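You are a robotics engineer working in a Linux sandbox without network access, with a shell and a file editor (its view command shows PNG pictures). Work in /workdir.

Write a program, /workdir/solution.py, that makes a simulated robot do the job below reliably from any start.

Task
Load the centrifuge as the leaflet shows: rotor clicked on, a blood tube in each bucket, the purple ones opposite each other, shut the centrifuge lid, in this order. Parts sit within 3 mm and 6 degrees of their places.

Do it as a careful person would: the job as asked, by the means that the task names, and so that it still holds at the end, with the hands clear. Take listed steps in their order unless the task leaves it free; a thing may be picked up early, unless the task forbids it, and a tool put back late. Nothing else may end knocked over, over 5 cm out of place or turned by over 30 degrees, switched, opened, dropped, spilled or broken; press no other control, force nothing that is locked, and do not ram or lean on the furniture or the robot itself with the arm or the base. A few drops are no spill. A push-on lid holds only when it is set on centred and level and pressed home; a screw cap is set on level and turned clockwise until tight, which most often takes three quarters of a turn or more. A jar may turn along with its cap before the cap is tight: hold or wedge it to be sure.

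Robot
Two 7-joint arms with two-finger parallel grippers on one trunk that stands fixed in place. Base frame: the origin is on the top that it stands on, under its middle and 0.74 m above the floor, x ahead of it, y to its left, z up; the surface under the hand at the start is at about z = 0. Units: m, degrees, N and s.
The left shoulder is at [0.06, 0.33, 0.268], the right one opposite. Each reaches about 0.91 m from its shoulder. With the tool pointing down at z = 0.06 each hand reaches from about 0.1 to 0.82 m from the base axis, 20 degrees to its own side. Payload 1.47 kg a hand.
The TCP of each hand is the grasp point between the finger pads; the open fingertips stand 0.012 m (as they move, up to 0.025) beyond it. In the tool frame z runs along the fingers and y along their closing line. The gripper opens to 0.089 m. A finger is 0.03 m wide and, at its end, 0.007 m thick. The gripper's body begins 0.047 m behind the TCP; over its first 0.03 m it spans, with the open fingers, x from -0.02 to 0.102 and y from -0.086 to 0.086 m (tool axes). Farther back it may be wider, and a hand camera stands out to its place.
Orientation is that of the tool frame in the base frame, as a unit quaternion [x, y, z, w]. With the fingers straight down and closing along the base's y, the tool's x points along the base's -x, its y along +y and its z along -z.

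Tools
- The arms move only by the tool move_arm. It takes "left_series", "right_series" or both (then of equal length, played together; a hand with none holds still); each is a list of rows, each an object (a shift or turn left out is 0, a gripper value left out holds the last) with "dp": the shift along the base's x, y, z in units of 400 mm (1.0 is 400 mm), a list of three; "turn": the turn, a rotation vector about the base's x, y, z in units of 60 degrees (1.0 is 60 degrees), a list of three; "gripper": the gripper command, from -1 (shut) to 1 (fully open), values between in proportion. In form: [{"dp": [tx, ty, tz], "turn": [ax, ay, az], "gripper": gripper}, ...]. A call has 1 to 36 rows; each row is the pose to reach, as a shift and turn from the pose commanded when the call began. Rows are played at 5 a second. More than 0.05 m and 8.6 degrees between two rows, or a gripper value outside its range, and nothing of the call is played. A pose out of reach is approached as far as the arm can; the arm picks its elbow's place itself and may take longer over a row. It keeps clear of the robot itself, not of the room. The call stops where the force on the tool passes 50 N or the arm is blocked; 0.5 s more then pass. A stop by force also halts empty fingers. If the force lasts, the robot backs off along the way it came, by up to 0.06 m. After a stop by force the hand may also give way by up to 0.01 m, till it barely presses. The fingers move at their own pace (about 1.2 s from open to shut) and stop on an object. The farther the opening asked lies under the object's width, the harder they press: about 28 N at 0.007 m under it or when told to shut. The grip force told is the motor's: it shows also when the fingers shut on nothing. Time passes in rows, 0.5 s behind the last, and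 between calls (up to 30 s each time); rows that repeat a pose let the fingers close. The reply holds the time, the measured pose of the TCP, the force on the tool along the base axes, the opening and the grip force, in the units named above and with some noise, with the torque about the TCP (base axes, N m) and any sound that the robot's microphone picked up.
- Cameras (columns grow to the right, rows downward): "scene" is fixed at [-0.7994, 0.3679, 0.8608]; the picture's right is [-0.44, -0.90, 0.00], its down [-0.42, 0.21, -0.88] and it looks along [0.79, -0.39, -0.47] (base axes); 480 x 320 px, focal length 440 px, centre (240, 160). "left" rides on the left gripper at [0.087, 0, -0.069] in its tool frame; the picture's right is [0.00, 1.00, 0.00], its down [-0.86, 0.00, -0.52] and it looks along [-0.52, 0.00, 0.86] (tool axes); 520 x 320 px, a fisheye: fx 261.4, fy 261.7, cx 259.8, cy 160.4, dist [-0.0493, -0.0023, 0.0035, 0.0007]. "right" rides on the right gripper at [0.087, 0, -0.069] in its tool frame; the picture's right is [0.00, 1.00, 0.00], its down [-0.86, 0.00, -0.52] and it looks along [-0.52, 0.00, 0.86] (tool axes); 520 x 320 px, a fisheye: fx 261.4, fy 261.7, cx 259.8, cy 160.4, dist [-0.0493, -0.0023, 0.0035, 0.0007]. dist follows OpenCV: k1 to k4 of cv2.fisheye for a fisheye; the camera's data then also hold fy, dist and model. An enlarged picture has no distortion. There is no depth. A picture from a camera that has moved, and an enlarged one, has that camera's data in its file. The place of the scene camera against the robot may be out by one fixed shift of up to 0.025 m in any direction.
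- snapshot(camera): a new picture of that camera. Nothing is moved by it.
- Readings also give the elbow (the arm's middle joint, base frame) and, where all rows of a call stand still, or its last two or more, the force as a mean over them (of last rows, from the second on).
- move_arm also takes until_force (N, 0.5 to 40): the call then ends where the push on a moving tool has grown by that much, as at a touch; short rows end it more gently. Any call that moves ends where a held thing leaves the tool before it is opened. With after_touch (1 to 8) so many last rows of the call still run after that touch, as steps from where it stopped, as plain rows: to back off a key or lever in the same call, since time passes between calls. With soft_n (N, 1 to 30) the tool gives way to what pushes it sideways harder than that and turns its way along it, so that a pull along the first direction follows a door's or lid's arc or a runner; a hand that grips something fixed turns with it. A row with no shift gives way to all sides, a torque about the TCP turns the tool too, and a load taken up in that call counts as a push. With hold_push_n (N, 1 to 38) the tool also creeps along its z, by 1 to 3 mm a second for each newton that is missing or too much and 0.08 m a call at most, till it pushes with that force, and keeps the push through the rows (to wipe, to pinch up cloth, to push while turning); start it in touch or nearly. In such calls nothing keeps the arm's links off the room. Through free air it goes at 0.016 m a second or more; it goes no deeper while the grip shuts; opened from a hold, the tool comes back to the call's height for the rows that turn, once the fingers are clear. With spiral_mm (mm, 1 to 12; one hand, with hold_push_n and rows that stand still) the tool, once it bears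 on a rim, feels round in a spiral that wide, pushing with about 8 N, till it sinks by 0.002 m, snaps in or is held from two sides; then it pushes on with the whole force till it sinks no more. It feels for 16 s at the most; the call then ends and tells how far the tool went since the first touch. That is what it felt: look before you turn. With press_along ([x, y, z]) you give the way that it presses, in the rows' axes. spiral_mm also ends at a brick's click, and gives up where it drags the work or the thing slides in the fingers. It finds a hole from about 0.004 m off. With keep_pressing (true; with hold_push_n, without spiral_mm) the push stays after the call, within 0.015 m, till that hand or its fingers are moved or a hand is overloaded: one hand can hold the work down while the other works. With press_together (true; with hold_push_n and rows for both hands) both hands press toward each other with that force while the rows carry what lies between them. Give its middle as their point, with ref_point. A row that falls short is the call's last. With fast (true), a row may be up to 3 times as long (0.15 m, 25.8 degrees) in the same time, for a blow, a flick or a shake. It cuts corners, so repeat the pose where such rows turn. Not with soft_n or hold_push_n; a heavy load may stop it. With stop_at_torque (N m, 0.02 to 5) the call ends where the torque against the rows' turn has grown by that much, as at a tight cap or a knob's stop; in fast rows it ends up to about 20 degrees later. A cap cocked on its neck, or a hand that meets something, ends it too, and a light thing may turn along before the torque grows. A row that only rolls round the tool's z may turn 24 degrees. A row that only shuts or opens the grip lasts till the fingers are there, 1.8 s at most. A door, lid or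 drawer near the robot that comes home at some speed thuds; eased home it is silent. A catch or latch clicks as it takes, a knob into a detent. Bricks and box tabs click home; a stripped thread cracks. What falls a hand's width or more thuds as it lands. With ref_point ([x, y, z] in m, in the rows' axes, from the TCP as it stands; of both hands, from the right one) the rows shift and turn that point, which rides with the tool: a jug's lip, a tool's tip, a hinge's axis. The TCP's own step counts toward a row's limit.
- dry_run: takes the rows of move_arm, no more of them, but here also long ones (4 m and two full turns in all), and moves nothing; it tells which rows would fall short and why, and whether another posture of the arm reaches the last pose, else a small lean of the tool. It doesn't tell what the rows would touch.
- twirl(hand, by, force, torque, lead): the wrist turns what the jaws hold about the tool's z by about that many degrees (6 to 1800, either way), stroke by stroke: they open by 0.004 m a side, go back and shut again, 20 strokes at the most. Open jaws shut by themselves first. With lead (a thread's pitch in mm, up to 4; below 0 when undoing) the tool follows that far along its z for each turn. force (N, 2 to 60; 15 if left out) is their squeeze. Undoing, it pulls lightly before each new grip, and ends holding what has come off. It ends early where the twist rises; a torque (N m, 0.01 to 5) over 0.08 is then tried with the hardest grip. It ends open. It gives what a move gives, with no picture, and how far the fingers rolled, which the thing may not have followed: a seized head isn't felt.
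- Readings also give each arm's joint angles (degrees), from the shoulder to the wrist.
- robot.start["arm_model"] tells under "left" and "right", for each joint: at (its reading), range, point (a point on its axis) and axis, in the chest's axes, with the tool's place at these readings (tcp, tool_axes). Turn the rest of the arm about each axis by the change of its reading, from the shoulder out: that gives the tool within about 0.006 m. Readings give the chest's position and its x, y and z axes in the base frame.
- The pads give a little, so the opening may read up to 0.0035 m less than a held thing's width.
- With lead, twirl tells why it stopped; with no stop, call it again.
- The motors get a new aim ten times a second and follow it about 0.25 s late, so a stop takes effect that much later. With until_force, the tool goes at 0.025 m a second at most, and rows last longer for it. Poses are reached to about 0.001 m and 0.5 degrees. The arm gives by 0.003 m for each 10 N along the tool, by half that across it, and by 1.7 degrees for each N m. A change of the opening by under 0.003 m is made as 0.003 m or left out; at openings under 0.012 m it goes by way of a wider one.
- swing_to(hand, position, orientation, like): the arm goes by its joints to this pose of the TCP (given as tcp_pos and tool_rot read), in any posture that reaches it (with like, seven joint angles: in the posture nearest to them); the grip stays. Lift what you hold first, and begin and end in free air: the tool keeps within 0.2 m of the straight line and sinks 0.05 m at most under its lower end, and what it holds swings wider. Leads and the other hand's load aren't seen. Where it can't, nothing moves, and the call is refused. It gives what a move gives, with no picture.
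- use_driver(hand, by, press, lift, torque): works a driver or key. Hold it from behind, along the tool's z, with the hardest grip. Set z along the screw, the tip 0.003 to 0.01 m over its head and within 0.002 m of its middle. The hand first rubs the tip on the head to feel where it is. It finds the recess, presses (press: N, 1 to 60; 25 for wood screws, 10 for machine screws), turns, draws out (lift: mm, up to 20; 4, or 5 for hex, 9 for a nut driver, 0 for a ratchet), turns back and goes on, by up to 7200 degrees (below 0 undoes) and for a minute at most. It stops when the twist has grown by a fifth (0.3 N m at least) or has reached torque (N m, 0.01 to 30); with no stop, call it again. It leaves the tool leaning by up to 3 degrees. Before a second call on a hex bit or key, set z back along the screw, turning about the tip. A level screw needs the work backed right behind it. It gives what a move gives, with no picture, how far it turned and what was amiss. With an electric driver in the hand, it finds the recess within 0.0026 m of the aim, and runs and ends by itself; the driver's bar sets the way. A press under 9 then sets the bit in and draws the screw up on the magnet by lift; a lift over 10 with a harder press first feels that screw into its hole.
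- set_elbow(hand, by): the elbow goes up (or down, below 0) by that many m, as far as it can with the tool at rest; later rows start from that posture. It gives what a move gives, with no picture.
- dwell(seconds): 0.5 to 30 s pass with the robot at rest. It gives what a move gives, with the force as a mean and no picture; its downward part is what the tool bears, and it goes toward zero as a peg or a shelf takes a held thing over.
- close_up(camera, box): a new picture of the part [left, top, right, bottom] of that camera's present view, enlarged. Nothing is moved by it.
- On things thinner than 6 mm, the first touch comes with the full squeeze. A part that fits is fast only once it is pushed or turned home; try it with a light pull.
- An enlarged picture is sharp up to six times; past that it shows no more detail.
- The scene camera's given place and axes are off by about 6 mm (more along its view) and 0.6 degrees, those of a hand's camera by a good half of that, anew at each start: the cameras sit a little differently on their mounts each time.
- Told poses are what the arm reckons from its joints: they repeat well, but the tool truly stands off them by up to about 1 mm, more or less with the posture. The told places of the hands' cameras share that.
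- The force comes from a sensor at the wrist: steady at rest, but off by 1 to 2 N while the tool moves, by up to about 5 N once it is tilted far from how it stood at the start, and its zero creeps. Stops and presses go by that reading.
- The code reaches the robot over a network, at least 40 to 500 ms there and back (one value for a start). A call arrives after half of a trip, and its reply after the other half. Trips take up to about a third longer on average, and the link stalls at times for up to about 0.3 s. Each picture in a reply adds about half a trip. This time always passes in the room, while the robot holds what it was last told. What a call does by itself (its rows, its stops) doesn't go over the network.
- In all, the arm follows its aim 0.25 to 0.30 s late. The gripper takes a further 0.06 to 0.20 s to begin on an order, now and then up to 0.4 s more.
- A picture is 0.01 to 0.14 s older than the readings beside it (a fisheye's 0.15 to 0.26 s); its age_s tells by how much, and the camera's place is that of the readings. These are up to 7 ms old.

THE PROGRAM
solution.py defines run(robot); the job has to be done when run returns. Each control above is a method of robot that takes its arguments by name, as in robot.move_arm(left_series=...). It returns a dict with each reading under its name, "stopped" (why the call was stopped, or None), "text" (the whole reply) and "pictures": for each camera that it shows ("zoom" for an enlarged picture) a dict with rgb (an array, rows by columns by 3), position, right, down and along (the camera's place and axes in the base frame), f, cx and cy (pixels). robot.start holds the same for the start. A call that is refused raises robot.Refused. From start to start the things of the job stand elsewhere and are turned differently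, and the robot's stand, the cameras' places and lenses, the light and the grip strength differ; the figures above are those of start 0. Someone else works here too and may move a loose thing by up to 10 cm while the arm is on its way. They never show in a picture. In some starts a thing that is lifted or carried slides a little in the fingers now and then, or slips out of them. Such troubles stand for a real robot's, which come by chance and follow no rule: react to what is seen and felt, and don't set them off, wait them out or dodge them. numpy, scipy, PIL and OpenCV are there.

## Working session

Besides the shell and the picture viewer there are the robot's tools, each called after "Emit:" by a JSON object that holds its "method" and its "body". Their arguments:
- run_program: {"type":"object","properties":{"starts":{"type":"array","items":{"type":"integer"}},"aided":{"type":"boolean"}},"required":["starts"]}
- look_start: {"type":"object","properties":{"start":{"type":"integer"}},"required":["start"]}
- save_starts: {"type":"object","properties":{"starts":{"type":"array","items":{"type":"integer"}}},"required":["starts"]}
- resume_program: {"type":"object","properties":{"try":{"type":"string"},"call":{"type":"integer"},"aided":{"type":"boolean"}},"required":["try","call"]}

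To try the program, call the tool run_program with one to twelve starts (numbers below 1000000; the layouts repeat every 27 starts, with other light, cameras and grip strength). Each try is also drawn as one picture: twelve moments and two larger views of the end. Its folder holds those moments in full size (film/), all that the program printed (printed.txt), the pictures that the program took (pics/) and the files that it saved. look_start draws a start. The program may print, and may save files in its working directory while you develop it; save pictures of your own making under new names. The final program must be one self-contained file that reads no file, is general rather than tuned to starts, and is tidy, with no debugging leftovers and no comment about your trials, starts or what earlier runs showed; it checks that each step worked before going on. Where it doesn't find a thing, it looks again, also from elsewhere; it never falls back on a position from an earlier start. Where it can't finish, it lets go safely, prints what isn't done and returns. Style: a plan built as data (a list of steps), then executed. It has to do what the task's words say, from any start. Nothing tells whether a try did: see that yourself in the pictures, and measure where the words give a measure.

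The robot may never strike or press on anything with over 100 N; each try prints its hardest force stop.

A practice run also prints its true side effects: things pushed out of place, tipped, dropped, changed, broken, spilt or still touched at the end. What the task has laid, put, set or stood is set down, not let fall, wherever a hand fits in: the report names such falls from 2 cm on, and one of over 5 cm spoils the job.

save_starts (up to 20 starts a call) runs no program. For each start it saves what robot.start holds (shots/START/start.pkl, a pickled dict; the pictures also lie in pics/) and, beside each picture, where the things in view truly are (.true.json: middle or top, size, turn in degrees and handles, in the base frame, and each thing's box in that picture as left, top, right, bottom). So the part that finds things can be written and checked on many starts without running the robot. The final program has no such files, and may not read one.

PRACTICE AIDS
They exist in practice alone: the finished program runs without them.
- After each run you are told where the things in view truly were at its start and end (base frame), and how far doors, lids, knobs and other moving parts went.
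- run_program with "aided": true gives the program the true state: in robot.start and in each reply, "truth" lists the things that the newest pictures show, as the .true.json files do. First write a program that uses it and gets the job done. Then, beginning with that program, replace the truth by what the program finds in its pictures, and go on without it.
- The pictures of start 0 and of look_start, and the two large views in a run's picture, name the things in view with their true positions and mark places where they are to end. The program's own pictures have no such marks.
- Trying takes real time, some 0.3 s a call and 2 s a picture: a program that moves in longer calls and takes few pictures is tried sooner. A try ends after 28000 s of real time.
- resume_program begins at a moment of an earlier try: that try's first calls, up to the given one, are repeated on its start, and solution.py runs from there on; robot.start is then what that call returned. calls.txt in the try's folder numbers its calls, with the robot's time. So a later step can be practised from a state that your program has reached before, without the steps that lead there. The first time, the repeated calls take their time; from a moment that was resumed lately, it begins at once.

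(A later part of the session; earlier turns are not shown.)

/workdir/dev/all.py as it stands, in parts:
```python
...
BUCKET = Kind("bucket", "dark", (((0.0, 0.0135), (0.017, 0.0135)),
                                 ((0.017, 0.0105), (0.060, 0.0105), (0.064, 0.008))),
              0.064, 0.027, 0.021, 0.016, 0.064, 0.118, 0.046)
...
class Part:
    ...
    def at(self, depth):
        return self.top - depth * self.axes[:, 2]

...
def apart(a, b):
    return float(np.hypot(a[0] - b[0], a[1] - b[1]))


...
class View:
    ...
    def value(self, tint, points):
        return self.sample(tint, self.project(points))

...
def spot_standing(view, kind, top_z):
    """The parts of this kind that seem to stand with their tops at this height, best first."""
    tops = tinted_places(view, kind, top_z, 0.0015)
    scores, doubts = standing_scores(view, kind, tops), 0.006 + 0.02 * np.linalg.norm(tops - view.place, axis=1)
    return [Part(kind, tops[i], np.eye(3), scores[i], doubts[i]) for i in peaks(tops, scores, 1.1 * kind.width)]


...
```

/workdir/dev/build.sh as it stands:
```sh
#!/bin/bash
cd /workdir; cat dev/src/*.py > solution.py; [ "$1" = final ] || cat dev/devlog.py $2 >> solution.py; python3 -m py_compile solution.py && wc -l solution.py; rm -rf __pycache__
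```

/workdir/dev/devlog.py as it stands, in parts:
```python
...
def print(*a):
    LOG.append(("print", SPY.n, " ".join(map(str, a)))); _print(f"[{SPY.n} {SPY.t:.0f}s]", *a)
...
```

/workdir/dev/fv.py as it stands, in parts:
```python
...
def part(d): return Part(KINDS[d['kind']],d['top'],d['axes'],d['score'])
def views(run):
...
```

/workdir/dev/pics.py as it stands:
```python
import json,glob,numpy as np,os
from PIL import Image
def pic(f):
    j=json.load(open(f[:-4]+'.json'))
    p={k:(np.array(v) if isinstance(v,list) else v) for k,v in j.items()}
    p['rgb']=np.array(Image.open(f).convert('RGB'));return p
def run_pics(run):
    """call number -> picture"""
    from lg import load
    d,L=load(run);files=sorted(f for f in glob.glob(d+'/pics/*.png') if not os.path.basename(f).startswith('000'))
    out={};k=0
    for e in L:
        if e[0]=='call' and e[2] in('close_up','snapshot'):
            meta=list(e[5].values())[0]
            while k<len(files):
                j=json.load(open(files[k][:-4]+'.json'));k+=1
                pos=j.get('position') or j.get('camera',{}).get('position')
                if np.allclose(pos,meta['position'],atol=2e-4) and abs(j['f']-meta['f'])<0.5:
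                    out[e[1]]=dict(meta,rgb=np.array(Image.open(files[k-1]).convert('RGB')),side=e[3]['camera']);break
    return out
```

```bash
cd /workdir/dev; cat lib.py | head -20; cat fv.py | head -50; cat devlog.py | head -70
```

```text
import glob
exec(compile(''.join(open(f).read() for f in sorted(glob.glob('/workdir/dev/src/*.py'))),'/workdir/dev/all.py','exec'))
open('/workdir/dev/all.py','w').write(''.join(open(f).read() for f in sorted(glob.glob('/workdir/dev/src/*.py'))))
"""overlay logged fits on their pictures: fv.py RUN call call ..."""
import sys
from lib import *
from pics import *
from lg import load
KINDS={k.name:k for k in STOCK}
def part(d): return Part(KINDS[d['kind']],d['top'],d['axes'],d['score'])
def views(run):
    d,L=load(run);P=run_pics(run);cal={};out={};last=None
    for e in L:
        if e[0]=='call' and e[1] in P: last=P[e[1]]['side']
        if e[0]=='fit_centrifuge': cal[last]=dict(fix=e[2][0])
        if e[0]=='fit_part': cal[last]['white']=e[2]['white']
    for n,p in P.items():
        c=cal.get(p['side'],{});out[n]=View(p,c.get('fix',np.zeros(6)),c.get('white',np.ones(3)))
    return L,out
def draw(v,parts,txt='',size=400,gamma=0.7):
    im=(255*(v.picture['rgb']/255.)**gamma).astype(np.uint8).copy()
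    for p,col in parts:
        P=[outline_marks(v,p)[0]]+([ring_marks(v,p)[0]] if p.kind is ROTOR else [])
        for u in v.project(np.vstack(P)): cv2.circle(im,(int((u[0]-.5)*16),int((u[1]-.5)*16)),14,col,-1,cv2.LINE_AA,4)
    im=cv2.resize(im,(size,int(size*im.shape[0]/im.shape[1])),interpolation=cv2.INTER_AREA)
    im=np.pad(im,((0,size-im.shape[0]),(0,0),(0,0)))
    cv2.putText(im,txt,(4,16),0,0.5,(255,255,0));return im
def sheet(ims,cols=5,f='/workdir/v/m1.png'):
    cols=min(cols,len(ims))
    while len(ims)%cols: ims.append(ims[0]*0)
    Image.fromarray(np.vstack([np.hstack(ims[i:i+cols]) for i in range(0,len(ims),cols)])).save(f)
if __name__=='__main__':
    L,V=views(sys.argv[1]);ims=[]
    for n in map(int,sys.argv[2:]):
        n=max(k for k in V if k<=n)
        F=[e[2] for e in L if e[0]=='fit_part' and e[1]==n]
        ims.append(draw(V[n],[(part(f['seen']),(0,255,0)) for f in F],f"{n} "+' '.join(f"{f['share']:.2f}" for f in F)))
    sheet(ims)


# ================================================================ development only
import pickle, time, traceback
LOG = []
class Spy:
    def __init__(s, robot):
        s.r = robot; s.start = robot.start; s.Refused = robot.Refused; s.n = 0; s.t = 0; s.truth = robot.start.get("truth")
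    def __getattr__(s, name):
        def call(**kw):
            s.n += 1
            try: r = getattr(s.r, name)(**kw)
            except s.r.Refused as e:
                LOG.append(("refused", s.n, name, kw, str(e))); raise
            s.t = r.get("t", s.t); s.truth = r.get("truth", s.truth)
            LOG.append(("call", s.n, name, kw, {k: v for k, v in r.items() if k != "pictures"}, {k: {a: b for a, b in p.items() if a != "rgb"} for k, p in r["pictures"].items()}))
            return r
        return call
def _wrap(name, describe, tag=None):
    old = globals()[name]
    def new(*a, **k):
        r = old(*a, **k); LOG.append((tag or name, SPY.n, describe(a, k, r))); return r
    globals()[name] = new
def _p(p): return dict(kind=p.kind.name, top=p.top.copy(), axes=p.axes.copy(), score=p.score)
_wrap("fit_upright", lambda a, k, r: dict(guess=_p(a[1]), seen=_p(r[0]), share=r[1], free="up", gap=a[3], tool=(a[0].tool_place, a[0].tool_turn), white=a[0].white), "fit_part")
_wrap("fit_held", lambda a, k, r: dict(guess=_p(a[1]), seen=_p(r[0]), share=r[1], free="held", gap=a[2], tool=(a[0].tool_place, a[0].tool_turn), white=a[0].white), "fit_part")
_wrap("fit_fallen", lambda a, k, r: dict(guess=_p(a[1]), seen=_p(r[0] or a[1]), share=r[1], free="fallen", gap=a[3], tool=(a[0].tool_place, a[0].tool_turn), white=a[0].white), "fit_part")
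_wrap("fit_centrifuge", lambda a, k, r: r)
def _method(name):
    old = getattr(Job, name)
    def new(self, *a, **k):
        LOG.append(("enter", SPY.n, name, [x.side if isinstance(x, Hand) else x.name if isinstance(x, Kind) else x if isinstance(x, int) else None for x in a]))
        r = old(self, *a, **k)
        if name == "survey": LOG.append(("waiting", SPY.n, [_p(p) for p in self.bench.waiting]))
        if name == "choose": LOG.append(("chosen", SPY.n, _p(r.goal), r.hand.side, r.cost, r.turns[0]))
        return r
    setattr(Job, name, new)
for _n in "hunt survey search choose examine grasp lower sink let_go examine_load click_on check_seat look_again shut_lid ease_lid press_lid make_way set_down".split():
    if hasattr(Job, _n): _method(_n)
_run, _print = run, print
def print(*a):
    LOG.append(("print", SPY.n, " ".join(map(str, a)))); _print(f"[{SPY.n} {SPY.t:.0f}s]", *a)
def run(robot):
    global SPY
    SPY = Spy(robot); t = time.time()
    try: _run(SPY)
    except Exception: print(" ".join(l.strip() for l in traceback.format_exc().split("\n") if "~" not in l and "^" not in l)[-450:])
    finally:
        pickle.dump(LOG, open("log.pkl", "wb")); print(f"real {time.time()-t:.0f}s cpu {time.process_time():.0f}s")
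```

```bash
cd /workdir/dev; cat > t62.py <<'EOF'
"""colour of true standing buckets in wide pictures, and whether spot_standing still finds them"""
from fv import *
import glob,lib
res=[]
for d in sorted(glob.glob('/workdir/runs/03[12]_start*')):
    run=d[14:17]+':'+d.split('start')[1]
    try: L,V=views(run)
    except Exception as e: continue
    cs=[];lost=0;n=0
    for e in L:
        if e[0]=='fit_part' and e[2]['free']=='up' and e[2]['seen']['kind']=='bucket' and e[2]['share']>0.8 and e[2]['seen']['top'][2]<0.08 and e[1]-1 in V and V[e[1]-1].bend is not None:
            v=V[e[1]-1];p=part(e[2]['seen'])
            cs.append(float(v.value('colour',np.array([p.top,p.at(0.02),p.at(0.04)]))[0]))
            f=spot_standing(v,BUCKET,BUCKET.rest_z);n+=1
            lost+=not any(apart(q.top,p.top)<0.015 for q in f)
    print(run,n,'lost',lost,'max colour',np.round(max(cs),2) if cs else None,flush=True)
EOF
timeout 500 python3 t62.py | tr '\n' ';'
```

```text
031:27001 4 lost 0 max colour 0.04;031:27004 6 lost 1 max colour 0.04;031:27012 6 lost 0 max colour 0.04;031:27016 8 lost 0 max colour 0.04;031:27018 6 lost 0 max colour 0.04;031:27021 6 lost 0 max colour 0.03;031:27023 6 lost 0 max colour 0.09;031:27026 6 lost 0 max colour 0.03;031:54021 7 lost 0 max colour 0.04;031:54023 7 lost 0 max colour 0.05;032:108001 7 lost 1 max colour 0.07;032:81001 5 lost 0 max colour 0.05;032:81004 11 lost 0 max colour 0.04;032:81007 6 lost 0 max colour 0.08;032:81009 6 lost 0 max colour 0.02;032:81011 7 lost 0 max colour 0.03;032:81015 8 lost 0 max colour 0.05;032:81016 8 lost 0 max colour 0.04;032:81018 7 lost 0 max colour 0.06;032:81021 7 lost 0 max colour 0.04;032:81023 6 lost 0 max colour 0.04;032:81026 5 lost 0 max colour 0.03;
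```

```bash
cd /workdir/dev; ./build.sh dev; (python3 mock.py $(seq 0 2 26) > /tmp/mock_e.txt 2>&1 &) ; (sleep 3; python3 mock.py $(seq 1 2 26) > /tmp/mock_o.txt 2>&1 &) ; sleep 560; cat /tmp/mock_e.txt /tmp/mock_o.txt | grep -E '<|!!' | sed -E 's/ [LR][0-9]+\.[0-9](\/-?[0-9]+)?//g' | cut -c1-330; wc -l /tmp/mock_?.txt
```

```text
2157 solution.py
4 R12 L12 | <yaw 45 roll -7 off [0. 0.] lift 0.050 q [ 77.  43.   0.  80.  10.  60. 117.] room [0.034 0.009]> | | lid r 0.6 0 0 swings 73 3288 cpu 56
16 R12 L12 | <yaw 53 roll -7 off [0.006 0.008] lift 0.050 q [ 78.  41.   0.  84.  11.  57. 124.] room [0.032 0.007]> | | lid r 0.7 0 0 swings 74 3616 cpu 50
18 R12 L12 | <yaw -22 roll 0 off [ 0.006 -0.002] lift 0.050 q [76. 47.  0. 73. 10. 68. 49.] room [0.039 0.018]> | | lid r 0.6 0 0 swings 75 3484 cpu 61
1 L0 R12 | <yaw -68 roll 0 off [0. 0.] lift 0.050 q [ 86.  22.   0. 122.  27.  20. 130.] room [0.055 0.012]> <yaw 105 roll 0 off [0. 0.] lift 0.050 q [  66.   17. -138.  165.   32.   75.    6.] room [0.02  0.033]> | | lid l 3.0 -40 0 swings 94 3765 cpu 91
21 L12 R12 | <yaw -53 roll -7 off [ 0.004 -0.005] lift 0.050 q [ 83.  25.   0. 117.  26.  20. 113.] room [0.052 0.01 ]> | | lid l 2.6 0 -15 swings 81 3357 cpu 47
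23 R12 L12 | <yaw 68 roll 0 off [0.002 0.006] lift 0.050 q [ 80.  27.   0. 113.  26.  25. 125.] room [0.057 0.015]> | | lid r 0.7 0 0 swings 70 3045 cpu 58
  14 /tmp/mock_a.txt
  13 /tmp/mock_b.txt
  14 /tmp/mock_e.txt
  13 /tmp/mock_o.txt
  54 total
```

```bash
cd /workdir/dev; grep -c '!!' /tmp/mock_e.txt /tmp/mock_o.txt; grep -E '^26 ' /tmp/mock_e.txt | cut -c1-300
```

```text
/tmp/mock_e.txt:0
/tmp/mock_o.txt:0
26 L0 R12 L3.8/-18 | L5.4/-30 L4.0/-18 R4.2/-8 R1.0 R0.7 R3.5/18 | R1.9/18 R1.7/18 R0.8/8 R0.8 R0.6 R1.7/8 | lid l 3.0 -40 0 swings 74 3161 cpu 36
```

Emit:
{"method": "run_program", "body": {"starts": [162026,189026,162004,189004,162016,189016,162021,162023,162001,162018,162011,162022]}}

```text
start 162026: the program ran to its end; ended at 1572 s after 837 calls; force stops 0; side effects: none; picture: runs/034_start162026/film.png
truly, at the start (base frame, m): bucket middle [0.384, -0.006, 0.032], turned 16.0 degrees; bucket middle [0.392, 0.124, 0.032], turned -152.0 degrees; bucket middle [0.304, -0.059, 0.032], turned -87.0 degrees; bucket middle [0.511, 0.235, 0.032], turned -39.0 degrees; bucket middle [-0.077, 0.299, 0.012], turned 116.0 degrees; bucket middle [0.248, -0.04, 0.032], turned 126.0 degrees; blood tube middle [0.124, 0.185, 0.048], turned -18.0 degrees; blood tube middle [0.118, 0.116, 0.048], turned 7.0 degrees; blood tube middle [0.193, 0.182, 0.048], turned 32.0 degrees; blood tube middle [0.161, 0.218, 0.048], turned 57.0 degrees; blood tube middle [0.156, 0.149, 0.048], turned 82.0 degrees; blood tube middle [0.086, 0.151, 0.048], turned 107.0 degrees; rotor middle [0.614, 0.346, 0.028], turned 121.0 degrees; centrifuge lid middle [0.214, 0.422, 0.246], turned to 100.0 degrees (shut 0.0, open 100.0)
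truly, at the end (base frame, m): bucket middle [0.355, 0.349, 0.086], turned -77.0 degrees; bucket middle [0.335, 0.269, 0.086], turned -52.0 degrees; bucket middle [0.265, -0.024, 0.012], turned 137.0 degrees; bucket middle [0.309, 0.36, 0.086], turned 138.0 degrees; blood tube middle [0.124, 0.185, 0.048], turned -19.0 degrees; blood tube middle [0.335, 0.27, 0.108], turned 21.0 degrees; blood tube middle [0.275, 0.327, 0.108], turned 120.0 degrees; blood tube middle [0.161, 0.218, 0.048], turned 56.0 degrees; blood tube middle [0.368, 0.304, 0.077], turned 58.0 degrees; blood tube middle [0.309, 0.36, 0.108], turned 137.0 degrees; rotor middle [0.322, 0.315, 0.108], turned -74.0 degrees; centrifuge lid middle [0.214, 0.422, 0.246], turned to 100.0 degrees (shut 0.0, open 100.0); centrifuge middle [0.329, 0.308, 0.067], turned 45.0 degrees; tube rack middle [0.14, 0.167, 0.023], turned 41.0 degrees; bucket rack middle [0.212, 0.078, 0.02], turned 45.0 degrees
truly, parts that move: centrifuge lid turns from 0 (shut) to 100 (open) degrees: 100 at the start, 100 to 100 on the way, 100 at the end
[45 75s] click the rotor on: the rotor slipped out of the fingers
[60 97s] click the rotor on: the rotor slipped out of the fingers
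[255 459s] hang a bucket in ring 6: the bucket slipped out of the fingers
[344 599s] put a red tube in bucket 6: the red tube is not seen in its seat
[395 696s] put a red tube in bucket 6: no red tube found within reach
[451 816s] put a red tube in bucket 6: no red tube found within reach
[503 920s] put a red tube in bucket 6: no red tube found within reach
[546 1001s] put a red tube in bucket 6: no red tube found within reach
[698 1300s] put a red tube in bucket 6: no red tube found within reach
[737 1370s] put a red tube in bucket 6: no red tube found within reach
[771 1436s] put a red tube in bucket 6: no red tube found within reach
[806 1511s] put a red tube in bucket 6: no red tube found within reach
[836 1569s] put a red tube in bucket 6: no red tube found within reach
[837 1572s] Not done: put a red tube in bucket 6; put a purple tube in bucket 1; put a purple tube in bucket 4; shut the lid
[837 1572s] real 2563s cpu 236s

start 189026: the program ran to its end; ended at 666 s after 356 calls; force stops 0; side effects: none; picture: runs/034_start189026/film.png
truly, at the start (base frame, m): bucket middle [0.384, -0.006, 0.032], turned 16.0 degrees; bucket middle [0.392, 0.124, 0.032], turned -152.0 degrees; bucket middle [0.304, -0.059, 0.032], turned -87.0 degrees; bucket middle [0.511, 0.235, 0.032], turned -39.0 degrees; bucket middle [-0.077, 0.299, 0.012], turned 116.0 degrees; bucket middle [0.248, -0.04, 0.032], turned 126.0 degrees; blood tube middle [0.124, 0.185, 0.048], turned -18.0 degrees; blood tube middle [0.118, 0.116, 0.048], turned 7.0 degrees; blood tube middle [0.193, 0.182, 0.048], turned 32.0 degrees; blood tube middle [0.161, 0.218, 0.048], turned 57.0 degrees; blood tube middle [0.156, 0.149, 0.048], turned 82.0 degrees; blood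 tube middle [0.086, 0.151, 0.048], turned 107.0 degrees; rotor middle [0.614, 0.346, 0.028], turned 121.0 degrees; centrifuge lid middle [0.214, 0.422, 0.246], turned to 100.0 degrees (shut 0.0, open 100.0)
truly, at the end (base frame, m): bucket middle [0.288, 0.282, 0.086], turned 150.0 degrees; bucket middle [0.355, 0.348, 0.086], turned -47.0 degrees; bucket middle [0.275, 0.327, 0.086], turned 3.0 degrees; bucket middle [0.335, 0.269, 0.086], turned -24.0 degrees; bucket middle [0.309, 0.361, 0.086], turned -99.0 degrees; blood tube middle [0.275, 0.328, 0.108], turned 82.0 degrees; blood tube middle [0.368, 0.303, 0.108], turned 17.0 degrees; blood tube middle [0.335, 0.269, 0.108], turned 97.0 degrees; rotor middle [0.322, 0.315, 0.108], turned -15.0 degrees; centrifuge lid middle [0.325, 0.311, 0.141], turned to -0.0 degrees (shut 0.0, open 100.0); centrifuge middle [0.329, 0.308, 0.067], turned 45.0 degrees; bucket rack middle [0.212, 0.078, 0.02], turned 45.0 degrees; tube rack middle [0.139, 0.166, 0.023], turned 41.0 degrees
truly, parts that move: centrifuge lid turns from 0 (shut) to 100 (open) degrees: 100 at the start, -0 to 100 on the way, -0 at the end
[356 666s] The centrifuge is loaded and shut.
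[356 666s] real 1359s cpu 83s

start 162004: the program ran to its end; ended at 603 s after 338 calls; force stops 0; side effects: none; picture: runs/034_start162004/film.png
truly, at the start (base frame, m): bucket middle [0.167, -0.294, 0.032], turned 13.0 degrees; bucket middle [0.314, 0.018, 0.032], turned -28.0 degrees; bucket middle [0.495, 0.007, 0.032], turned -109.0 degrees; bucket middle [0.057, -0.199, 0.032], turned 55.0 degrees; bucket middle [0.103, -0.232, 0.032], turned 150.0 degrees; bucket middle [0.007, -0.112, 0.032], turned 151.0 degrees; blood tube middle [0.221, -0.004, 0.048], turned -110.0 degrees; blood tube middle [0.152, 0.003, 0.048], turned -85.0 degrees; blood tube middle [0.217, -0.073, 0.048], turned -60.0 degrees; blood tube middle [0.253, -0.042, 0.048], turned -35.0 degrees; blood tube middle [0.185, -0.035, 0.048], turned -10.0 degrees; blood tube middle [0.189, 0.034, 0.048], turned 15.0 degrees; rotor middle [0.465, -0.596, 0.028], turned 159.0 degrees; centrifuge lid middle [0.493, -0.143, 0.246], turned to 100.0 degrees (shut 0.0, open 100.0)
truly, at the end (base frame, m): bucket middle [0.374, -0.298, 0.086], turned 75.0 degrees; bucket middle [0.34, -0.264, 0.086], turned -156.0 degrees; rotor middle [0.385, -0.251, 0.108], turned -165.0 degrees; centrifuge lid middle [0.382, -0.254, 0.141], turned to -0.0 degrees (shut 0.0, open 100.0); centrifuge middle [0.378, -0.258, 0.067], turned -45.0 degrees; bucket rack middle [0.148, -0.141, 0.02], turned -45.0 degrees; tube rack middle [0.202, -0.02, 0.023], turned -50.0 degrees
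truly, parts that move: centrifuge lid turns from 0 (shut) to 100 (open) degrees: 100 at the start, -0 to 100 on the way, -0 at the end
[338 603s] The centrifuge is loaded and shut.
[338 603s] real 1286s cpu 142s

start 189004: the program ran to its end; ended at 522 s after 317 calls; force stops 0; side effects: none; picture: runs/034_start189004/film.png
truly, at the start (base frame, m): bucket middle [0.167, -0.294, 0.032], turned 13.0 degrees; bucket middle [0.314, 0.018, 0.032], turned -28.0 degrees; bucket middle [0.495, 0.007, 0.032], turned -109.0 degrees; bucket middle [0.057, -0.199, 0.032], turned 55.0 degrees; bucket middle [0.103, -0.232, 0.032], turned 150.0 degrees; bucket middle [0.007, -0.112, 0.032], turned 151.0 degrees; blood tube middle [0.221, -0.004, 0.048], turned -110.0 degrees; blood tube middle [0.152, 0.003, 0.048], turned -85.0 degrees; blood tube middle [0.217, -0.073, 0.048], turned -60.0 degrees; blood tube middle [0.253, -0.042, 0.048], turned -35.0 degrees; blood tube middle [0.185, -0.035, 0.048], turned -10.0 degrees; blood tube middle [0.189, 0.034, 0.048], turned 15.0 degrees; rotor middle [0.465, -0.596, 0.028], turned 159.0 degrees; centrifuge lid middle [0.493, -0.143, 0.246], turned to 100.0 degrees (shut 0.0, open 100.0)
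truly, at the end (base frame, m): bucket middle [0.373, -0.297, 0.086], turned -164.0 degrees; bucket middle [0.352, -0.217, 0.086], turned 31.0 degrees; bucket middle [0.339, -0.263, 0.086], turned -171.0 degrees; blood tube middle [0.352, -0.217, 0.108], turned -125.0 degrees; blood tube middle [0.433, -0.24, 0.108], turned -90.0 degrees; blood tube middle [0.42, -0.284, 0.108], turned -125.0 degrees; blood tube middle [0.399, -0.204, 0.108], turned -54.0 degrees; blood tube middle [0.373, -0.297, 0.108], turned -45.0 degrees; centrifuge lid middle [0.382, -0.254, 0.141], turned to -0.0 degrees (shut 0.0, open 100.0); centrifuge middle [0.378, -0.258, 0.067], turned -45.0 degrees; bucket rack middle [0.148, -0.141, 0.02], turned -45.0 degrees; tube rack middle [0.203, -0.019, 0.023], turned -50.0 degrees
truly, parts that move: centrifuge lid turns from 0 (shut) to 100 (open) degrees: 100 at the start, 0 to 100 on the way, -0 at the end
[174 301s] hang a bucket in ring 6: the bucket has tipped in the fingers
[317 522s] The centrifuge is loaded and shut.
[317 522s] real 1106s cpu 52s

start 162016: the program ran to its end; ended at 579 s after 320 calls; force stops 0; side effects: none; picture: runs/034_start162016/film.png
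truly, at the start (base frame, m): bucket middle [0.306, 0.144, 0.032], turned -127.0 degrees; bucket middle [0.156, -0.296, 0.032], turned -138.0 degrees; bucket middle [0.472, 0.082, 0.032], turned 168.0 degrees; bucket middle [0.074, -0.129, 0.032], turned 116.0 degrees; bucket middle [0.186, -0.255, 0.032], turned 14.0 degrees; bucket middle [0.3, -0.395, 0.032], turned 120.0 degrees; blood tube middle [0.253, 0.022, 0.048], turned -112.0 degrees; blood tube middle [0.184, 0.032, 0.048], turned -87.0 degrees; blood tube middle [0.246, -0.047, 0.048], turned -62.0 degrees; blood tube middle [0.284, -0.017, 0.048], turned -37.0 degrees; blood tube middle [0.215, -0.007, 0.048], turned -12.0 degrees; blood tube middle [0.222, 0.061, 0.048], turned 13.0 degrees; rotor middle [0.47, -0.404, 0.028], turned 46.0 degrees; centrifuge lid middle [0.493, -0.073, 0.246], turned to 100.0 degrees (shut 0.0, open 100.0)
truly, at the end (base frame, m): bucket middle [0.339, -0.193, 0.086], turned -42.0 degrees; bucket middle [0.398, -0.134, 0.086], turned -76.0 degrees; bucket middle [0.351, -0.146, 0.086], turned 90.0 degrees; blood tube middle [0.397, -0.134, 0.108], turned -117.0 degrees; blood tube middle [0.351, -0.146, 0.108], turned -38.0 degrees; rotor middle [0.385, -0.18, 0.108], turned 75.0 degrees; centrifuge lid middle [0.382, -0.184, 0.141], turned to -0.0 degrees (shut 0.0, open 100.0); centrifuge middle [0.378, -0.187, 0.067], turned -45.0 degrees; bucket rack middle [0.148, -0.071, 0.02], turned -45.0 degrees; tube rack middle [0.233, 0.009, 0.023], turned -52.0 degrees
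truly, parts that move: centrifuge lid turns from 0 (shut) to 100 (open) degrees: 100 at the start, -0 to 100 on the way, -0 at the end
[320 578s] The centrifuge is loaded and shut.
[320 578s] real 1087s cpu 58s

start 189016: the program ran to its end; ended at 530 s after 321 calls; force stops 0; side effects: none; picture: runs/034_start189016/film.png
truly, at the start (base frame, m): bucket middle [0.306, 0.144, 0.032], turned -127.0 degrees; bucket middle [0.156, -0.296, 0.032], turned -138.0 degrees; bucket middle [0.472, 0.082, 0.032], turned 168.0 degrees; bucket middle [0.074, -0.129, 0.032], turned 116.0 degrees; bucket middle [0.186, -0.255, 0.032], turned 14.0 degrees; bucket middle [0.3, -0.395, 0.032], turned 120.0 degrees; blood tube middle [0.253, 0.022, 0.048], turned -112.0 degrees; blood tube middle [0.184, 0.032, 0.048], turned -87.0 degrees; blood tube middle [0.246, -0.047, 0.048], turned -62.0 degrees; blood tube middle [0.284, -0.017, 0.048], turned -37.0 degrees; blood tube middle [0.215, -0.007, 0.048], turned -12.0 degrees; blood tube middle [0.222, 0.061, 0.048], turned 13.0 degrees; rotor middle [0.47, -0.404, 0.028], turned 46.0 degrees; centrifuge lid middle [0.493, -0.073, 0.246], turned to 100.0 degrees (shut 0.0, open 100.0)
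truly, at the end (base frame, m): bucket middle [0.431, -0.168, 0.086], turned 173.0 degrees; bucket middle [0.339, -0.193, 0.086], turned -89.0 degrees; bucket middle [0.398, -0.134, 0.086], turned -35.0 degrees; bucket middle [0.351, -0.147, 0.086], turned -122.0 degrees; blood tube middle [0.399, -0.134, 0.108], turned -72.0 degrees; blood tube middle [0.351, -0.147, 0.108], turned -22.0 degrees; rotor middle [0.385, -0.18, 0.108], turned 75.0 degrees; centrifuge lid middle [0.382, -0.184, 0.141], turned to -0.0 degrees (shut 0.0, open 100.0); centrifuge middle [0.378, -0.187, 0.067], turned -45.0 degrees; bucket rack middle [0.148, -0.071, 0.02], turned -45.0 degrees; tube rack middle [0.233, 0.008, 0.023], turned -52.0 degrees
truly, parts that move: centrifuge lid turns from 0 (shut) to 100 (open) degrees: 100 at the start, -0 to 100 on the way, -0 at the end
[321 530s] The centrifuge is loaded and shut.
[321 530s] real 1080s cpu 55s

start 162021: the program ran to its end; ended at 499 s after 317 calls; force stops 0; side effects: none; picture: runs/034_start162021/film.png
truly, at the start (base frame, m): bucket middle [0.525, 0.52, 0.032], turned 78.0 degrees; bucket middle [0.595, 0.37, 0.032], turned 180.0 degrees; bucket middle [0.125, 0.267, 0.032], turned 155.0 degrees; bucket middle [0.171, 0.483, 0.032], turned -164.0 degrees; bucket middle [0.266, 0.673, 0.032], turned -179.0 degrees; bucket middle [0.313, 0.714, 0.032], turned 2.0 degrees; blood tube middle [0.41, 0.594, 0.048], turned -152.0 degrees; blood tube middle [0.363, 0.645, 0.048], turned -127.0 degrees; blood tube middle [0.36, 0.545, 0.048], turned -102.0 degrees; blood tube middle [0.408, 0.544, 0.048], turned -77.0 degrees; blood tube middle [0.362, 0.595, 0.048], turned -52.0 degrees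; blood tube middle [0.411, 0.644, 0.048], turned -27.0 degrees; rotor middle [0.177, 0.057, 0.028], turned -27.0 degrees; centrifuge lid middle [0.497, 0.3, 0.246], turned to 100.0 degrees (shut 0.0, open 100.0)
truly, at the end (base frame, m): bucket middle [0.346, 0.348, 0.086], turned 83.0 degrees; bucket middle [0.304, 0.324, 0.086], turned 165.0 degrees; bucket middle [0.304, 0.277, 0.086], turned 99.0 degrees; bucket middle [0.387, 0.275, 0.086], turned 107.0 degrees; bucket middle [0.387, 0.323, 0.086], turned -120.0 degrees; blood tube middle [0.346, 0.349, 0.108], turned 178.0 degrees; blood tube middle [0.305, 0.325, 0.108], turned -171.0 degrees; blood tube middle [0.387, 0.275, 0.108], turned -132.0 degrees; blood tube middle [0.346, 0.252, 0.108], turned -152.0 degrees; blood tube middle [0.386, 0.323, 0.108], turned 39.0 degrees; blood tube middle [0.304, 0.277, 0.108], turned -41.0 degrees; rotor middle [0.345, 0.3, 0.108], turned -30.0 degrees; centrifuge lid middle [0.341, 0.3, 0.141], turned to -0.0 degrees (shut 0.0, open 100.0); centrifuge middle [0.335, 0.3, 0.067], turned -90.0 degrees; bucket rack middle [0.255, 0.545, 0.02], turned -90.0 degrees; tube rack middle [0.386, 0.594, 0.023], turned -92.0 degrees
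truly, parts that move: centrifuge lid turns from 0 (shut) to 100 (open) degrees: 100 at the start, 0 to 100 on the way, -0 at the end
[317 499s] The centrifuge is loaded and shut.
[317 499s] real 1070s cpu 70s

start 162023: the program ran to its end; ended at 563 s after 321 calls; force stops 0; side effects: none; picture: runs/034_start162023/film.png
truly, at the start (base frame, m): bucket middle [0.152, 0.11, 0.032], turned -20.0 degrees; bucket middle [0.149, -0.273, 0.032], turned 38.0 degrees; bucket middle [0.375, 0.149, 0.032], turned 150.0 degrees; bucket middle [0.465, 0.104, 0.032], turned -97.0 degrees; bucket middle [0.03, -0.233, 0.032], turned -77.0 degrees; bucket middle [0.161, -0.003, 0.032], turned -35.0 degrees; blood tube middle [0.285, 0.026, 0.048], turned -105.0 degrees; blood tube middle [0.216, 0.027, 0.048], turned -80.0 degrees; blood tube middle [0.286, -0.044, 0.048], turned -55.0 degrees; blood tube middle [0.32, -0.01, 0.048], turned -30.0 degrees; blood tube middle [0.251, -0.008, 0.048], turned -5.0 degrees; blood tube middle [0.25, 0.061, 0.048], turned 20.0 degrees; rotor middle [0.471, -0.408, 0.028], turned 131.0 degrees; centrifuge lid middle [0.493, -0.073, 0.246], turned to 100.0 degrees (shut 0.0, open 100.0)
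truly, at the end (base frame, m): bucket middle [0.373, -0.227, 0.086], turned -161.0 degrees; centrifuge lid middle [0.382, -0.184, 0.141], turned to -0.0 degrees (shut 0.0, open 100.0); centrifuge middle [0.378, -0.187, 0.067], turned -45.0 degrees; bucket rack middle [0.148, -0.071, 0.02], turned -45.0 degrees; tube rack middle [0.268, 0.009, 0.023], turned -45.0 degrees
truly, parts that move: centrifuge lid turns from 0 (shut) to 100 (open) degrees: 100 at the start, -0 to 100 on the way, -0 at the end
[321 563s] The centrifuge is loaded and shut.
[321 563s] real 1176s cpu 53s

start 162001: the program ran to its end; ended at 699 s after 357 calls; force stops 0; side effects: none; picture: runs/034_start162001/film.png
truly, at the start (base frame, m): bucket middle [0.494, 0.213, 0.032], turned -26.0 degrees; bucket middle [0.28, -0.025, 0.032], turned -127.0 degrees; bucket middle [0.068, 0.099, 0.032], turned 168.0 degrees; bucket middle [0.402, 0.126, 0.032], turned -118.0 degrees; bucket middle [0.09, 0.237, 0.032], turned -154.0 degrees; bucket middle [0.17, 0.408, 0.032], turned 175.0 degrees; blood tube middle [0.132, 0.2, 0.048], turned -18.0 degrees; blood tube middle [0.127, 0.131, 0.048], turned 7.0 degrees; blood tube middle [0.201, 0.197, 0.048], turned 32.0 degrees; blood tube middle [0.169, 0.233, 0.048], turned 57.0 degrees; blood tube middle [0.164, 0.164, 0.048], turned 82.0 degrees; blood tube middle [0.095, 0.166, 0.048], turned 107.0 degrees; rotor middle [0.574, 0.414, 0.028], turned -43.0 degrees; centrifuge lid middle [0.214, 0.422, 0.246], turned to 100.0 degrees (shut 0.0, open 100.0)
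truly, at the end (base frame, m): bucket middle [0.288, 0.281, 0.086], turned 94.0 degrees; bucket middle [0.275, 0.328, 0.086], turned 129.0 degrees; bucket middle [0.356, 0.348, 0.086], turned 167.0 degrees; bucket middle [0.31, 0.361, 0.086], turned -87.0 degrees; bucket middle [0.333, 0.269, 0.086], turned -141.0 degrees; bucket middle [0.368, 0.303, 0.086], turned 27.0 degrees; blood tube middle [0.356, 0.348, 0.108], turned -75.0 degrees; blood tube middle [0.333, 0.269, 0.108], turned 19.0 degrees; blood tube middle [0.368, 0.302, 0.108], turned 32.0 degrees; blood tube middle [0.288, 0.281, 0.108], turned 102.0 degrees; blood tube middle [0.275, 0.329, 0.108], turned 157.0 degrees; blood tube middle [0.31, 0.361, 0.108], turned -178.0 degrees; rotor middle [0.322, 0.315, 0.108], turned -15.0 degrees; centrifuge lid middle [0.325, 0.311, 0.141], turned to -0.0 degrees (shut 0.0, open 100.0); centrifuge middle [0.329, 0.308, 0.067], turned 45.0 degrees; bucket rack middle [0.212, 0.078, 0.02], turned 45.0 degrees
truly, parts that move: centrifuge lid turns from 0 (shut) to 100 (open) degrees: 100 at the start, -0 to 100 on the way, -0 at the end
[357 699s] The centrifuge is loaded and shut.
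[357 699s] real 1376s cpu 108s

start 162018: the program ran to its end; ended at 508 s after 320 calls; force stops 0; side effects: none; picture: runs/034_start162018/film.png
truly, at the start (base frame, m): bucket middle [0.295, 0.192, 0.032], turned -69.0 degrees; bucket middle [0.167, -0.288, 0.032], turned 19.0 degrees; bucket middle [0.03, -0.204, 0.032], turned -109.0 degrees; bucket middle [0.512, 0.084, 0.032], turned 145.0 degrees; bucket middle [0.096, 0.087, 0.032], turned -7.0 degrees; bucket middle [0.227, -0.296, 0.032], turned -56.0 degrees; blood tube middle [0.272, 0.047, 0.048], turned -106.0 degrees; blood tube middle [0.203, 0.049, 0.048], turned -81.0 degrees; blood tube middle [0.272, -0.023, 0.048], turned -56.0 degrees; blood tube middle [0.307, 0.011, 0.048], turned -31.0 degrees; blood tube middle [0.238, 0.013, 0.048], turned -6.0 degrees; blood tube middle [0.237, 0.082, 0.048], turned 19.0 degrees; rotor middle [0.515, -0.504, 0.028], turned 48.0 degrees; centrifuge lid middle [0.493, -0.073, 0.246], turned to 100.0 degrees (shut 0.0, open 100.0)
truly, at the end (base frame, m): bucket middle [0.339, -0.192, 0.086], turned 1.0 degrees; bucket middle [0.352, -0.146, 0.086], turned 146.0 degrees; bucket middle [0.373, -0.228, 0.086], turned -37.0 degrees; rotor middle [0.385, -0.18, 0.108], turned 135.0 degrees; centrifuge lid middle [0.382, -0.184, 0.141], turned to -0.0 degrees (shut 0.0, open 100.0); centrifuge middle [0.378, -0.187, 0.067], turned -45.0 degrees; bucket rack middle [0.148, -0.071, 0.02], turned -45.0 degrees; tube rack middle [0.254, 0.028, 0.023], turned -46.0 degrees
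truly, parts that move: centrifuge lid turns from 0 (shut) to 100 (open) degrees: 100 at the start, 0 to 100 on the way, -0 at the end
[320 508s] The centrifuge is loaded and shut.
[320 508s] real 1078s cpu 50s

start 162011: the program ran to its end; ended at 553 s after 350 calls; force stops 0; side effects: none; picture: runs/034_start162011/film.png
truly, at the start (base frame, m): bucket middle [0.284, -0.028, 0.032], turned 175.0 degrees; bucket middle [0.282, 0.063, 0.032], turned -126.0 degrees; bucket middle [0.328, 0.031, 0.032], turned 134.0 degrees; bucket middle [0.406, 0.086, 0.032], turned 136.0 degrees; bucket middle [0.157, -0.007, 0.032], turned 62.0 degrees; bucket middle [0.555, 0.264, 0.032], turned 90.0 degrees; blood tube middle [0.119, 0.179, 0.048], turned -15.0 degrees; blood tube middle [0.117, 0.109, 0.048], turned 10.0 degrees; blood tube middle [0.188, 0.179, 0.048], turned 35.0 degrees; blood tube middle [0.155, 0.214, 0.048], turned 60.0 degrees; blood tube middle [0.153, 0.144, 0.048], turned 85.0 degrees; blood tube middle [0.083, 0.144, 0.048], turned 110.0 degrees; rotor middle [0.586, 0.469, 0.028], turned 138.0 degrees; centrifuge lid middle [0.214, 0.422, 0.246], turned to 100.0 degrees (shut 0.0, open 100.0)
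truly, at the end (base frame, m): bucket middle [0.335, 0.268, 0.086], turned -146.0 degrees; bucket middle [0.354, 0.349, 0.086], turned -57.0 degrees; bucket middle [0.275, 0.326, 0.086], turned 87.0 degrees; bucket middle [0.289, 0.28, 0.086], turned -27.0 degrees; bucket middle [0.308, 0.36, 0.086], turned 70.0 degrees; bucket middle [0.368, 0.304, 0.086], turned 129.0 degrees; rotor middle [0.321, 0.315, 0.108], turned -134.0 degrees; centrifuge lid middle [0.325, 0.312, 0.141], turned to -0.0 degrees (shut 0.0, open 100.0); centrifuge middle [0.329, 0.308, 0.067], turned 45.0 degrees; bucket rack middle [0.212, 0.078, 0.02], turned 45.0 degrees; tube rack middle [0.136, 0.161, 0.023], turned 45.0 degrees
truly, parts that move: centrifuge lid turns from 0 (shut) to 100 (open) degrees: 100 at the start, -0 to 100 on the way, -0 at the end
[36 59s] click the rotor on: the rotor slipped out of the fingers
[137 218s] hang a bucket in ring 4: the bucket slipped out of the fingers
[350 553s] The centrifuge is loaded and shut.
[350 553s] real 1141s cpu 39s

start 162022: the program ran to its end; ended at 489 s after 309 calls; force stops 0; side effects: none; picture: runs/034_start162022/film.png
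truly, at the start (base frame, m): bucket middle [0.211, 0.142, 0.032], turned -177.0 degrees; bucket middle [0.104, -0.008, 0.032], turned 100.0 degrees; bucket middle [0.433, -0.201, 0.032], turned -177.0 degrees; bucket middle [0.021, -0.113, 0.032], turned 120.0 degrees; bucket middle [0.143, -0.221, 0.032], turned -62.0 degrees; bucket middle [0.37, -0.224, 0.032], turned 53.0 degrees; blood tube middle [0.23, 0.074, 0.048], turned -60.0 degrees; blood tube middle [0.18, 0.027, 0.048], turned -35.0 degrees; blood tube middle [0.28, 0.026, 0.048], turned -10.0 degrees; blood tube middle [0.28, 0.074, 0.048], turned 15.0 degrees; blood tube middle [0.23, 0.026, 0.048], turned 40.0 degrees; blood tube middle [0.18, 0.075, 0.048], turned 65.0 degrees; rotor middle [0.714, -0.069, 0.028], turned -178.0 degrees; centrifuge lid middle [0.45, 0.148, 0.246], turned to 100.0 degrees (shut 0.0, open 100.0)
truly, at the end (base frame, m): bucket middle [0.424, -0.044, 0.086], turned -161.0 degrees; bucket middle [0.472, -0.046, 0.086], turned 11.0 degrees; bucket middle [0.401, -0.003, 0.086], turned -57.0 degrees; bucket middle [0.497, -0.006, 0.086], turned 104.0 degrees; bucket middle [0.474, 0.037, 0.086], turned 163.0 degrees; bucket middle [0.426, 0.037, 0.086], turned 128.0 degrees; blood tube middle [0.497, -0.005, 0.108], turned -90.0 degrees; blood tube middle [0.474, 0.038, 0.108], turned -80.0 degrees; blood tube middle [0.425, -0.044, 0.108], turned -85.0 degrees; blood tube middle [0.401, -0.003, 0.108], turned -45.0 degrees; blood tube middle [0.427, 0.038, 0.108], turned 25.0 degrees; blood tube middle [0.472, -0.046, 0.108], turned 49.0 degrees; rotor middle [0.45, -0.004, 0.108], turned 179.0 degrees; centrifuge lid middle [0.45, -0.009, 0.141], turned to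 -0.0 degrees (shut 0.0, open 100.0); centrifuge middle [0.45, -0.014, 0.067], turned 0.0 degrees; bucket rack middle [0.205, -0.094, 0.02], turned 0.0 degrees
truly, parts that move: centrifuge lid turns from 0 (shut) to 100 (open) degrees: 100 at the start, -0 to 100 on the way, -0 at the end
[309 489s] The centrifuge is loaded and shut.
[309 489s] real 1065s cpu 29s
```

```bash
cd /workdir/dev; python3 lg.py 034:162026 225 262 | grep -v waiting | cut -c1-190
```

```text
225 400s l swing [377.5 90.7 325.5] F[0.4 -0.5 0.1] g52.4 q[29 -13 0 114 13 83 -113] dq1 
226 401s l swing [122.1 98.5 330.2] F[0.2 -0.5 0.3] g52.4 q[65 -38 0 132 10 97 -140] dq0 
227 snapshot left
228 close_up left
   fit bucket up [201.8 154.6 64.0] d [0.0 0.0 0.0] tilt 0.0 share 0.00
   fit bucket up [167.3 134.0 110.0] d [0.0 0.0 0.0] tilt 0.0 share 0.00
   fit bucket fallen [182.1 121.1 13.7] d [3.9 -3.7 0.0] tilt 4.6 share 0.52
229 close_up left
   fit bucket up [117.8 87.2 110.0] d [0.0 0.0 0.0] tilt 0.0 share 0.00
   fit bucket fallen [160.3 113.1 59.3] d [39.8 47.0 45.6] tilt 172.2 share 0.45
   chosen bucket [-65 282] right 7.3 lean -18
230 407s r move_ [-287.0 -129.9 330.2] F[0.3 0.3 -0.2] g53.3 1r  
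231 410s l swing [132.0 175.6 540.4] F[0.3 -0.1 0.4] g52.4 q[65 -39 0 94 0 125 -140] dq0 
232 413s l swing [-115.9 165.4 688.6] F[0.3 -0.5 0.0] g52.4 q[155 -20 -13 53 2 124 -142] dq5 
233 421s r swing [8.5 -229.4 473.2] F[-0.3 0.4 -0.2] g53.3 q[125 -59 24 124 -25 120 25] dq3 
234 422s r swing [110.2 -81.3 296.4] F[-0.6 0.6 0.2] g53.3 q[116 -47 -10 145 -31 90 2] dq2 
235 424s r swing [123.8 106.3 358.3] F[0.1 0.0 0.0] g53.3 q[86 -22 -8 124 9 59 -5] dq3 
236 426s r swing [-126.6 300.9 236.0] F[0.3 0.3 0.1] g53.3 q[70 44 56 72 -32 73 -80] dq1 
237 428s r swing [-85.8 281.4 134.6] F[-0.2 0.8 0.1] g53.3 q[78 54 55 71 -56 88 -47] dq3 
238 snapshot right
239 close_up right
   fit bucket up [-65.2 281.5 64.0] d [0.0 0.0 0.0] tilt 0.0 share 0.00
240 close_up right
   fit bucket up [-113.0 297.9 64.0] d [0.0 0.0 0.0] tilt 0.0 share 0.00
   fit bucket fallen [-106.8 292.2 13.3] d [7.4 -1.4 -0.4] tilt 5.1 share 0.73
   chosen bucket [-107 292] right 18.1 lean -25
241 432s r move_ [-85.7 281.4 134.8] F[-0.1 0.7 0.0] g45.2 1r  
242 434s r swing [-86.2 281.4 184.9] F[0.3 0.8 -0.4] g45.2 q[79 51 55 66 -54 92 -47] dq0 
243 435s r swing [-99.7 294.0 134.6] F[-0.1 0.9 0.1] g45.2 q[82 55 54 71 -65 88 -57] dq3 
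244 snapshot right
245 close_up right
   fit bucket up [-114.5 293.4 64.0] d [0.0 0.0 0.0] tilt 0.0 share 0.00
   fit bucket fallen [-106.6 292.1 13.3] d [0.1 -0.1 0.0] tilt 0.2 share 0.85
246 dry_run None
247 438s r move_ [-99.3 294.2 134.8] F[-0.1 1.0 0.4] g45.2 1r [0 -0 0] 
248 443s r move_ [-99.7 293.7 31.5] F[-0.2 0.7 0.4] g45.2 22r [0 0 -103]until_force=6 
249 445s r move_ [-99.5 293.8 31.8] F[-0.3 0.4 0.4] g27.2 1r  
250 447s r move_ [-99.4 294.0 200.5] F[-0.2 0.6 -0.1] g27.2 9r [0 0 168] 
  > set_down
251 451s r swing [-291.5 113.2 305.4] F[0.5 0.1 -0.7] g26.8 q[62 49 70 85 17 79 -53] dq0 
252 453s r swing [-94.0 107.1 198.1] F[0.4 0.5 -0.2] g26.8 q[66 34 53 89 -14 97 -17] dq1 
253 455s r swing [146.9 98.0 300.3] F[0.4 0.8 0.0] g26.8 q[70 20 36 92 -45 115 18] dq1 
254 458s r swing [367.1 -0.6 173.3] F[0.0 1.0 0.6] g0.0 q[68 4 3 137 -74 67 137] dq3 STOP stopped (right hand): the held thing left the tool; the commanded pose is now the measured one heard
255 459s r move_ [367.1 -0.4 173.4] F[-0.1 1.1 0.7] g0.0 1r  
  ## hang a bucket in ring 6: the bucket slipped out of the fingers
256 460s l move_ [-115.4 165.3 688.5] F[0.2 -0.6 0.0] g49.7 1r  
257 463s r swing [423.6 -243.7 440.5] F[0.0 0.4 0.1] g0.0 q[49 -18 -10 105 -36 101 137] dq2 
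258 464s r swing [196.3 -404.1 606.3] F[-0.4 0.0 0.0] g0.0 q[34 -39 -27 73 -0 136 137] dq0 
259 467s l swing [89.5 162.3 539.8] F[0.5 -0.2 0.3] g49.7 q[80 -39 -0 94 0 125 -142] dq0 
260 469s l swing [266.5 140.5 401.7] F[0.0 -0.4 0.4] g49.7 q[43 -36 0 120 -0 96 -91] dq0 
261 471s l swing [367.6 302.4 236.1] F[0.5 -0.7 0.5] g49.7 q[6 -32 -1 145 -0 67 -39] dq1 
262 close_up left
   fit bucket up [374.2 296.0 118.0] d [6.7 -6.7 0.0] tilt 0.0 share 0.46
   chosen red tube [86 149] left 4.1 lean -18
```

```bash
cd /workdir/dev; python3 lg.py 034:162026 | grep -B1 -E "fit bucket up \[[0-9. -]+118.0\]" | grep -E "fit|close" | paste - - | cut -c1-120; python3 fv.py 034:162026 262 344
```

```text
108 close_up left	   fit bucket up [353.9 349.1 118.0] d [-0.1 0.4 0.0] tilt 0.0 share 0.93
128 close_up left	   fit bucket up [307.5 359.9 118.0] d [0.2 -0.1 0.0] tilt 0.0 share 0.90
150 close_up right	   fit bucket up [275.6 327.1 118.0] d [-0.0 0.1 0.0] tilt 0.0 share 0.91
170 close_up right	   fit bucket up [288.8 281.9 118.0] d [-0.4 0.9 0.0] tilt 0.0 share 0.82
198 close_up left	   fit bucket up [333.5 267.9 118.0] d [-1.0 -0.1 0.0] tilt 0.0 share 0.77
262 close_up left	   fit bucket up [374.2 296.0 118.0] d [6.7 -6.7 0.0] tilt 0.0 share 0.46
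```

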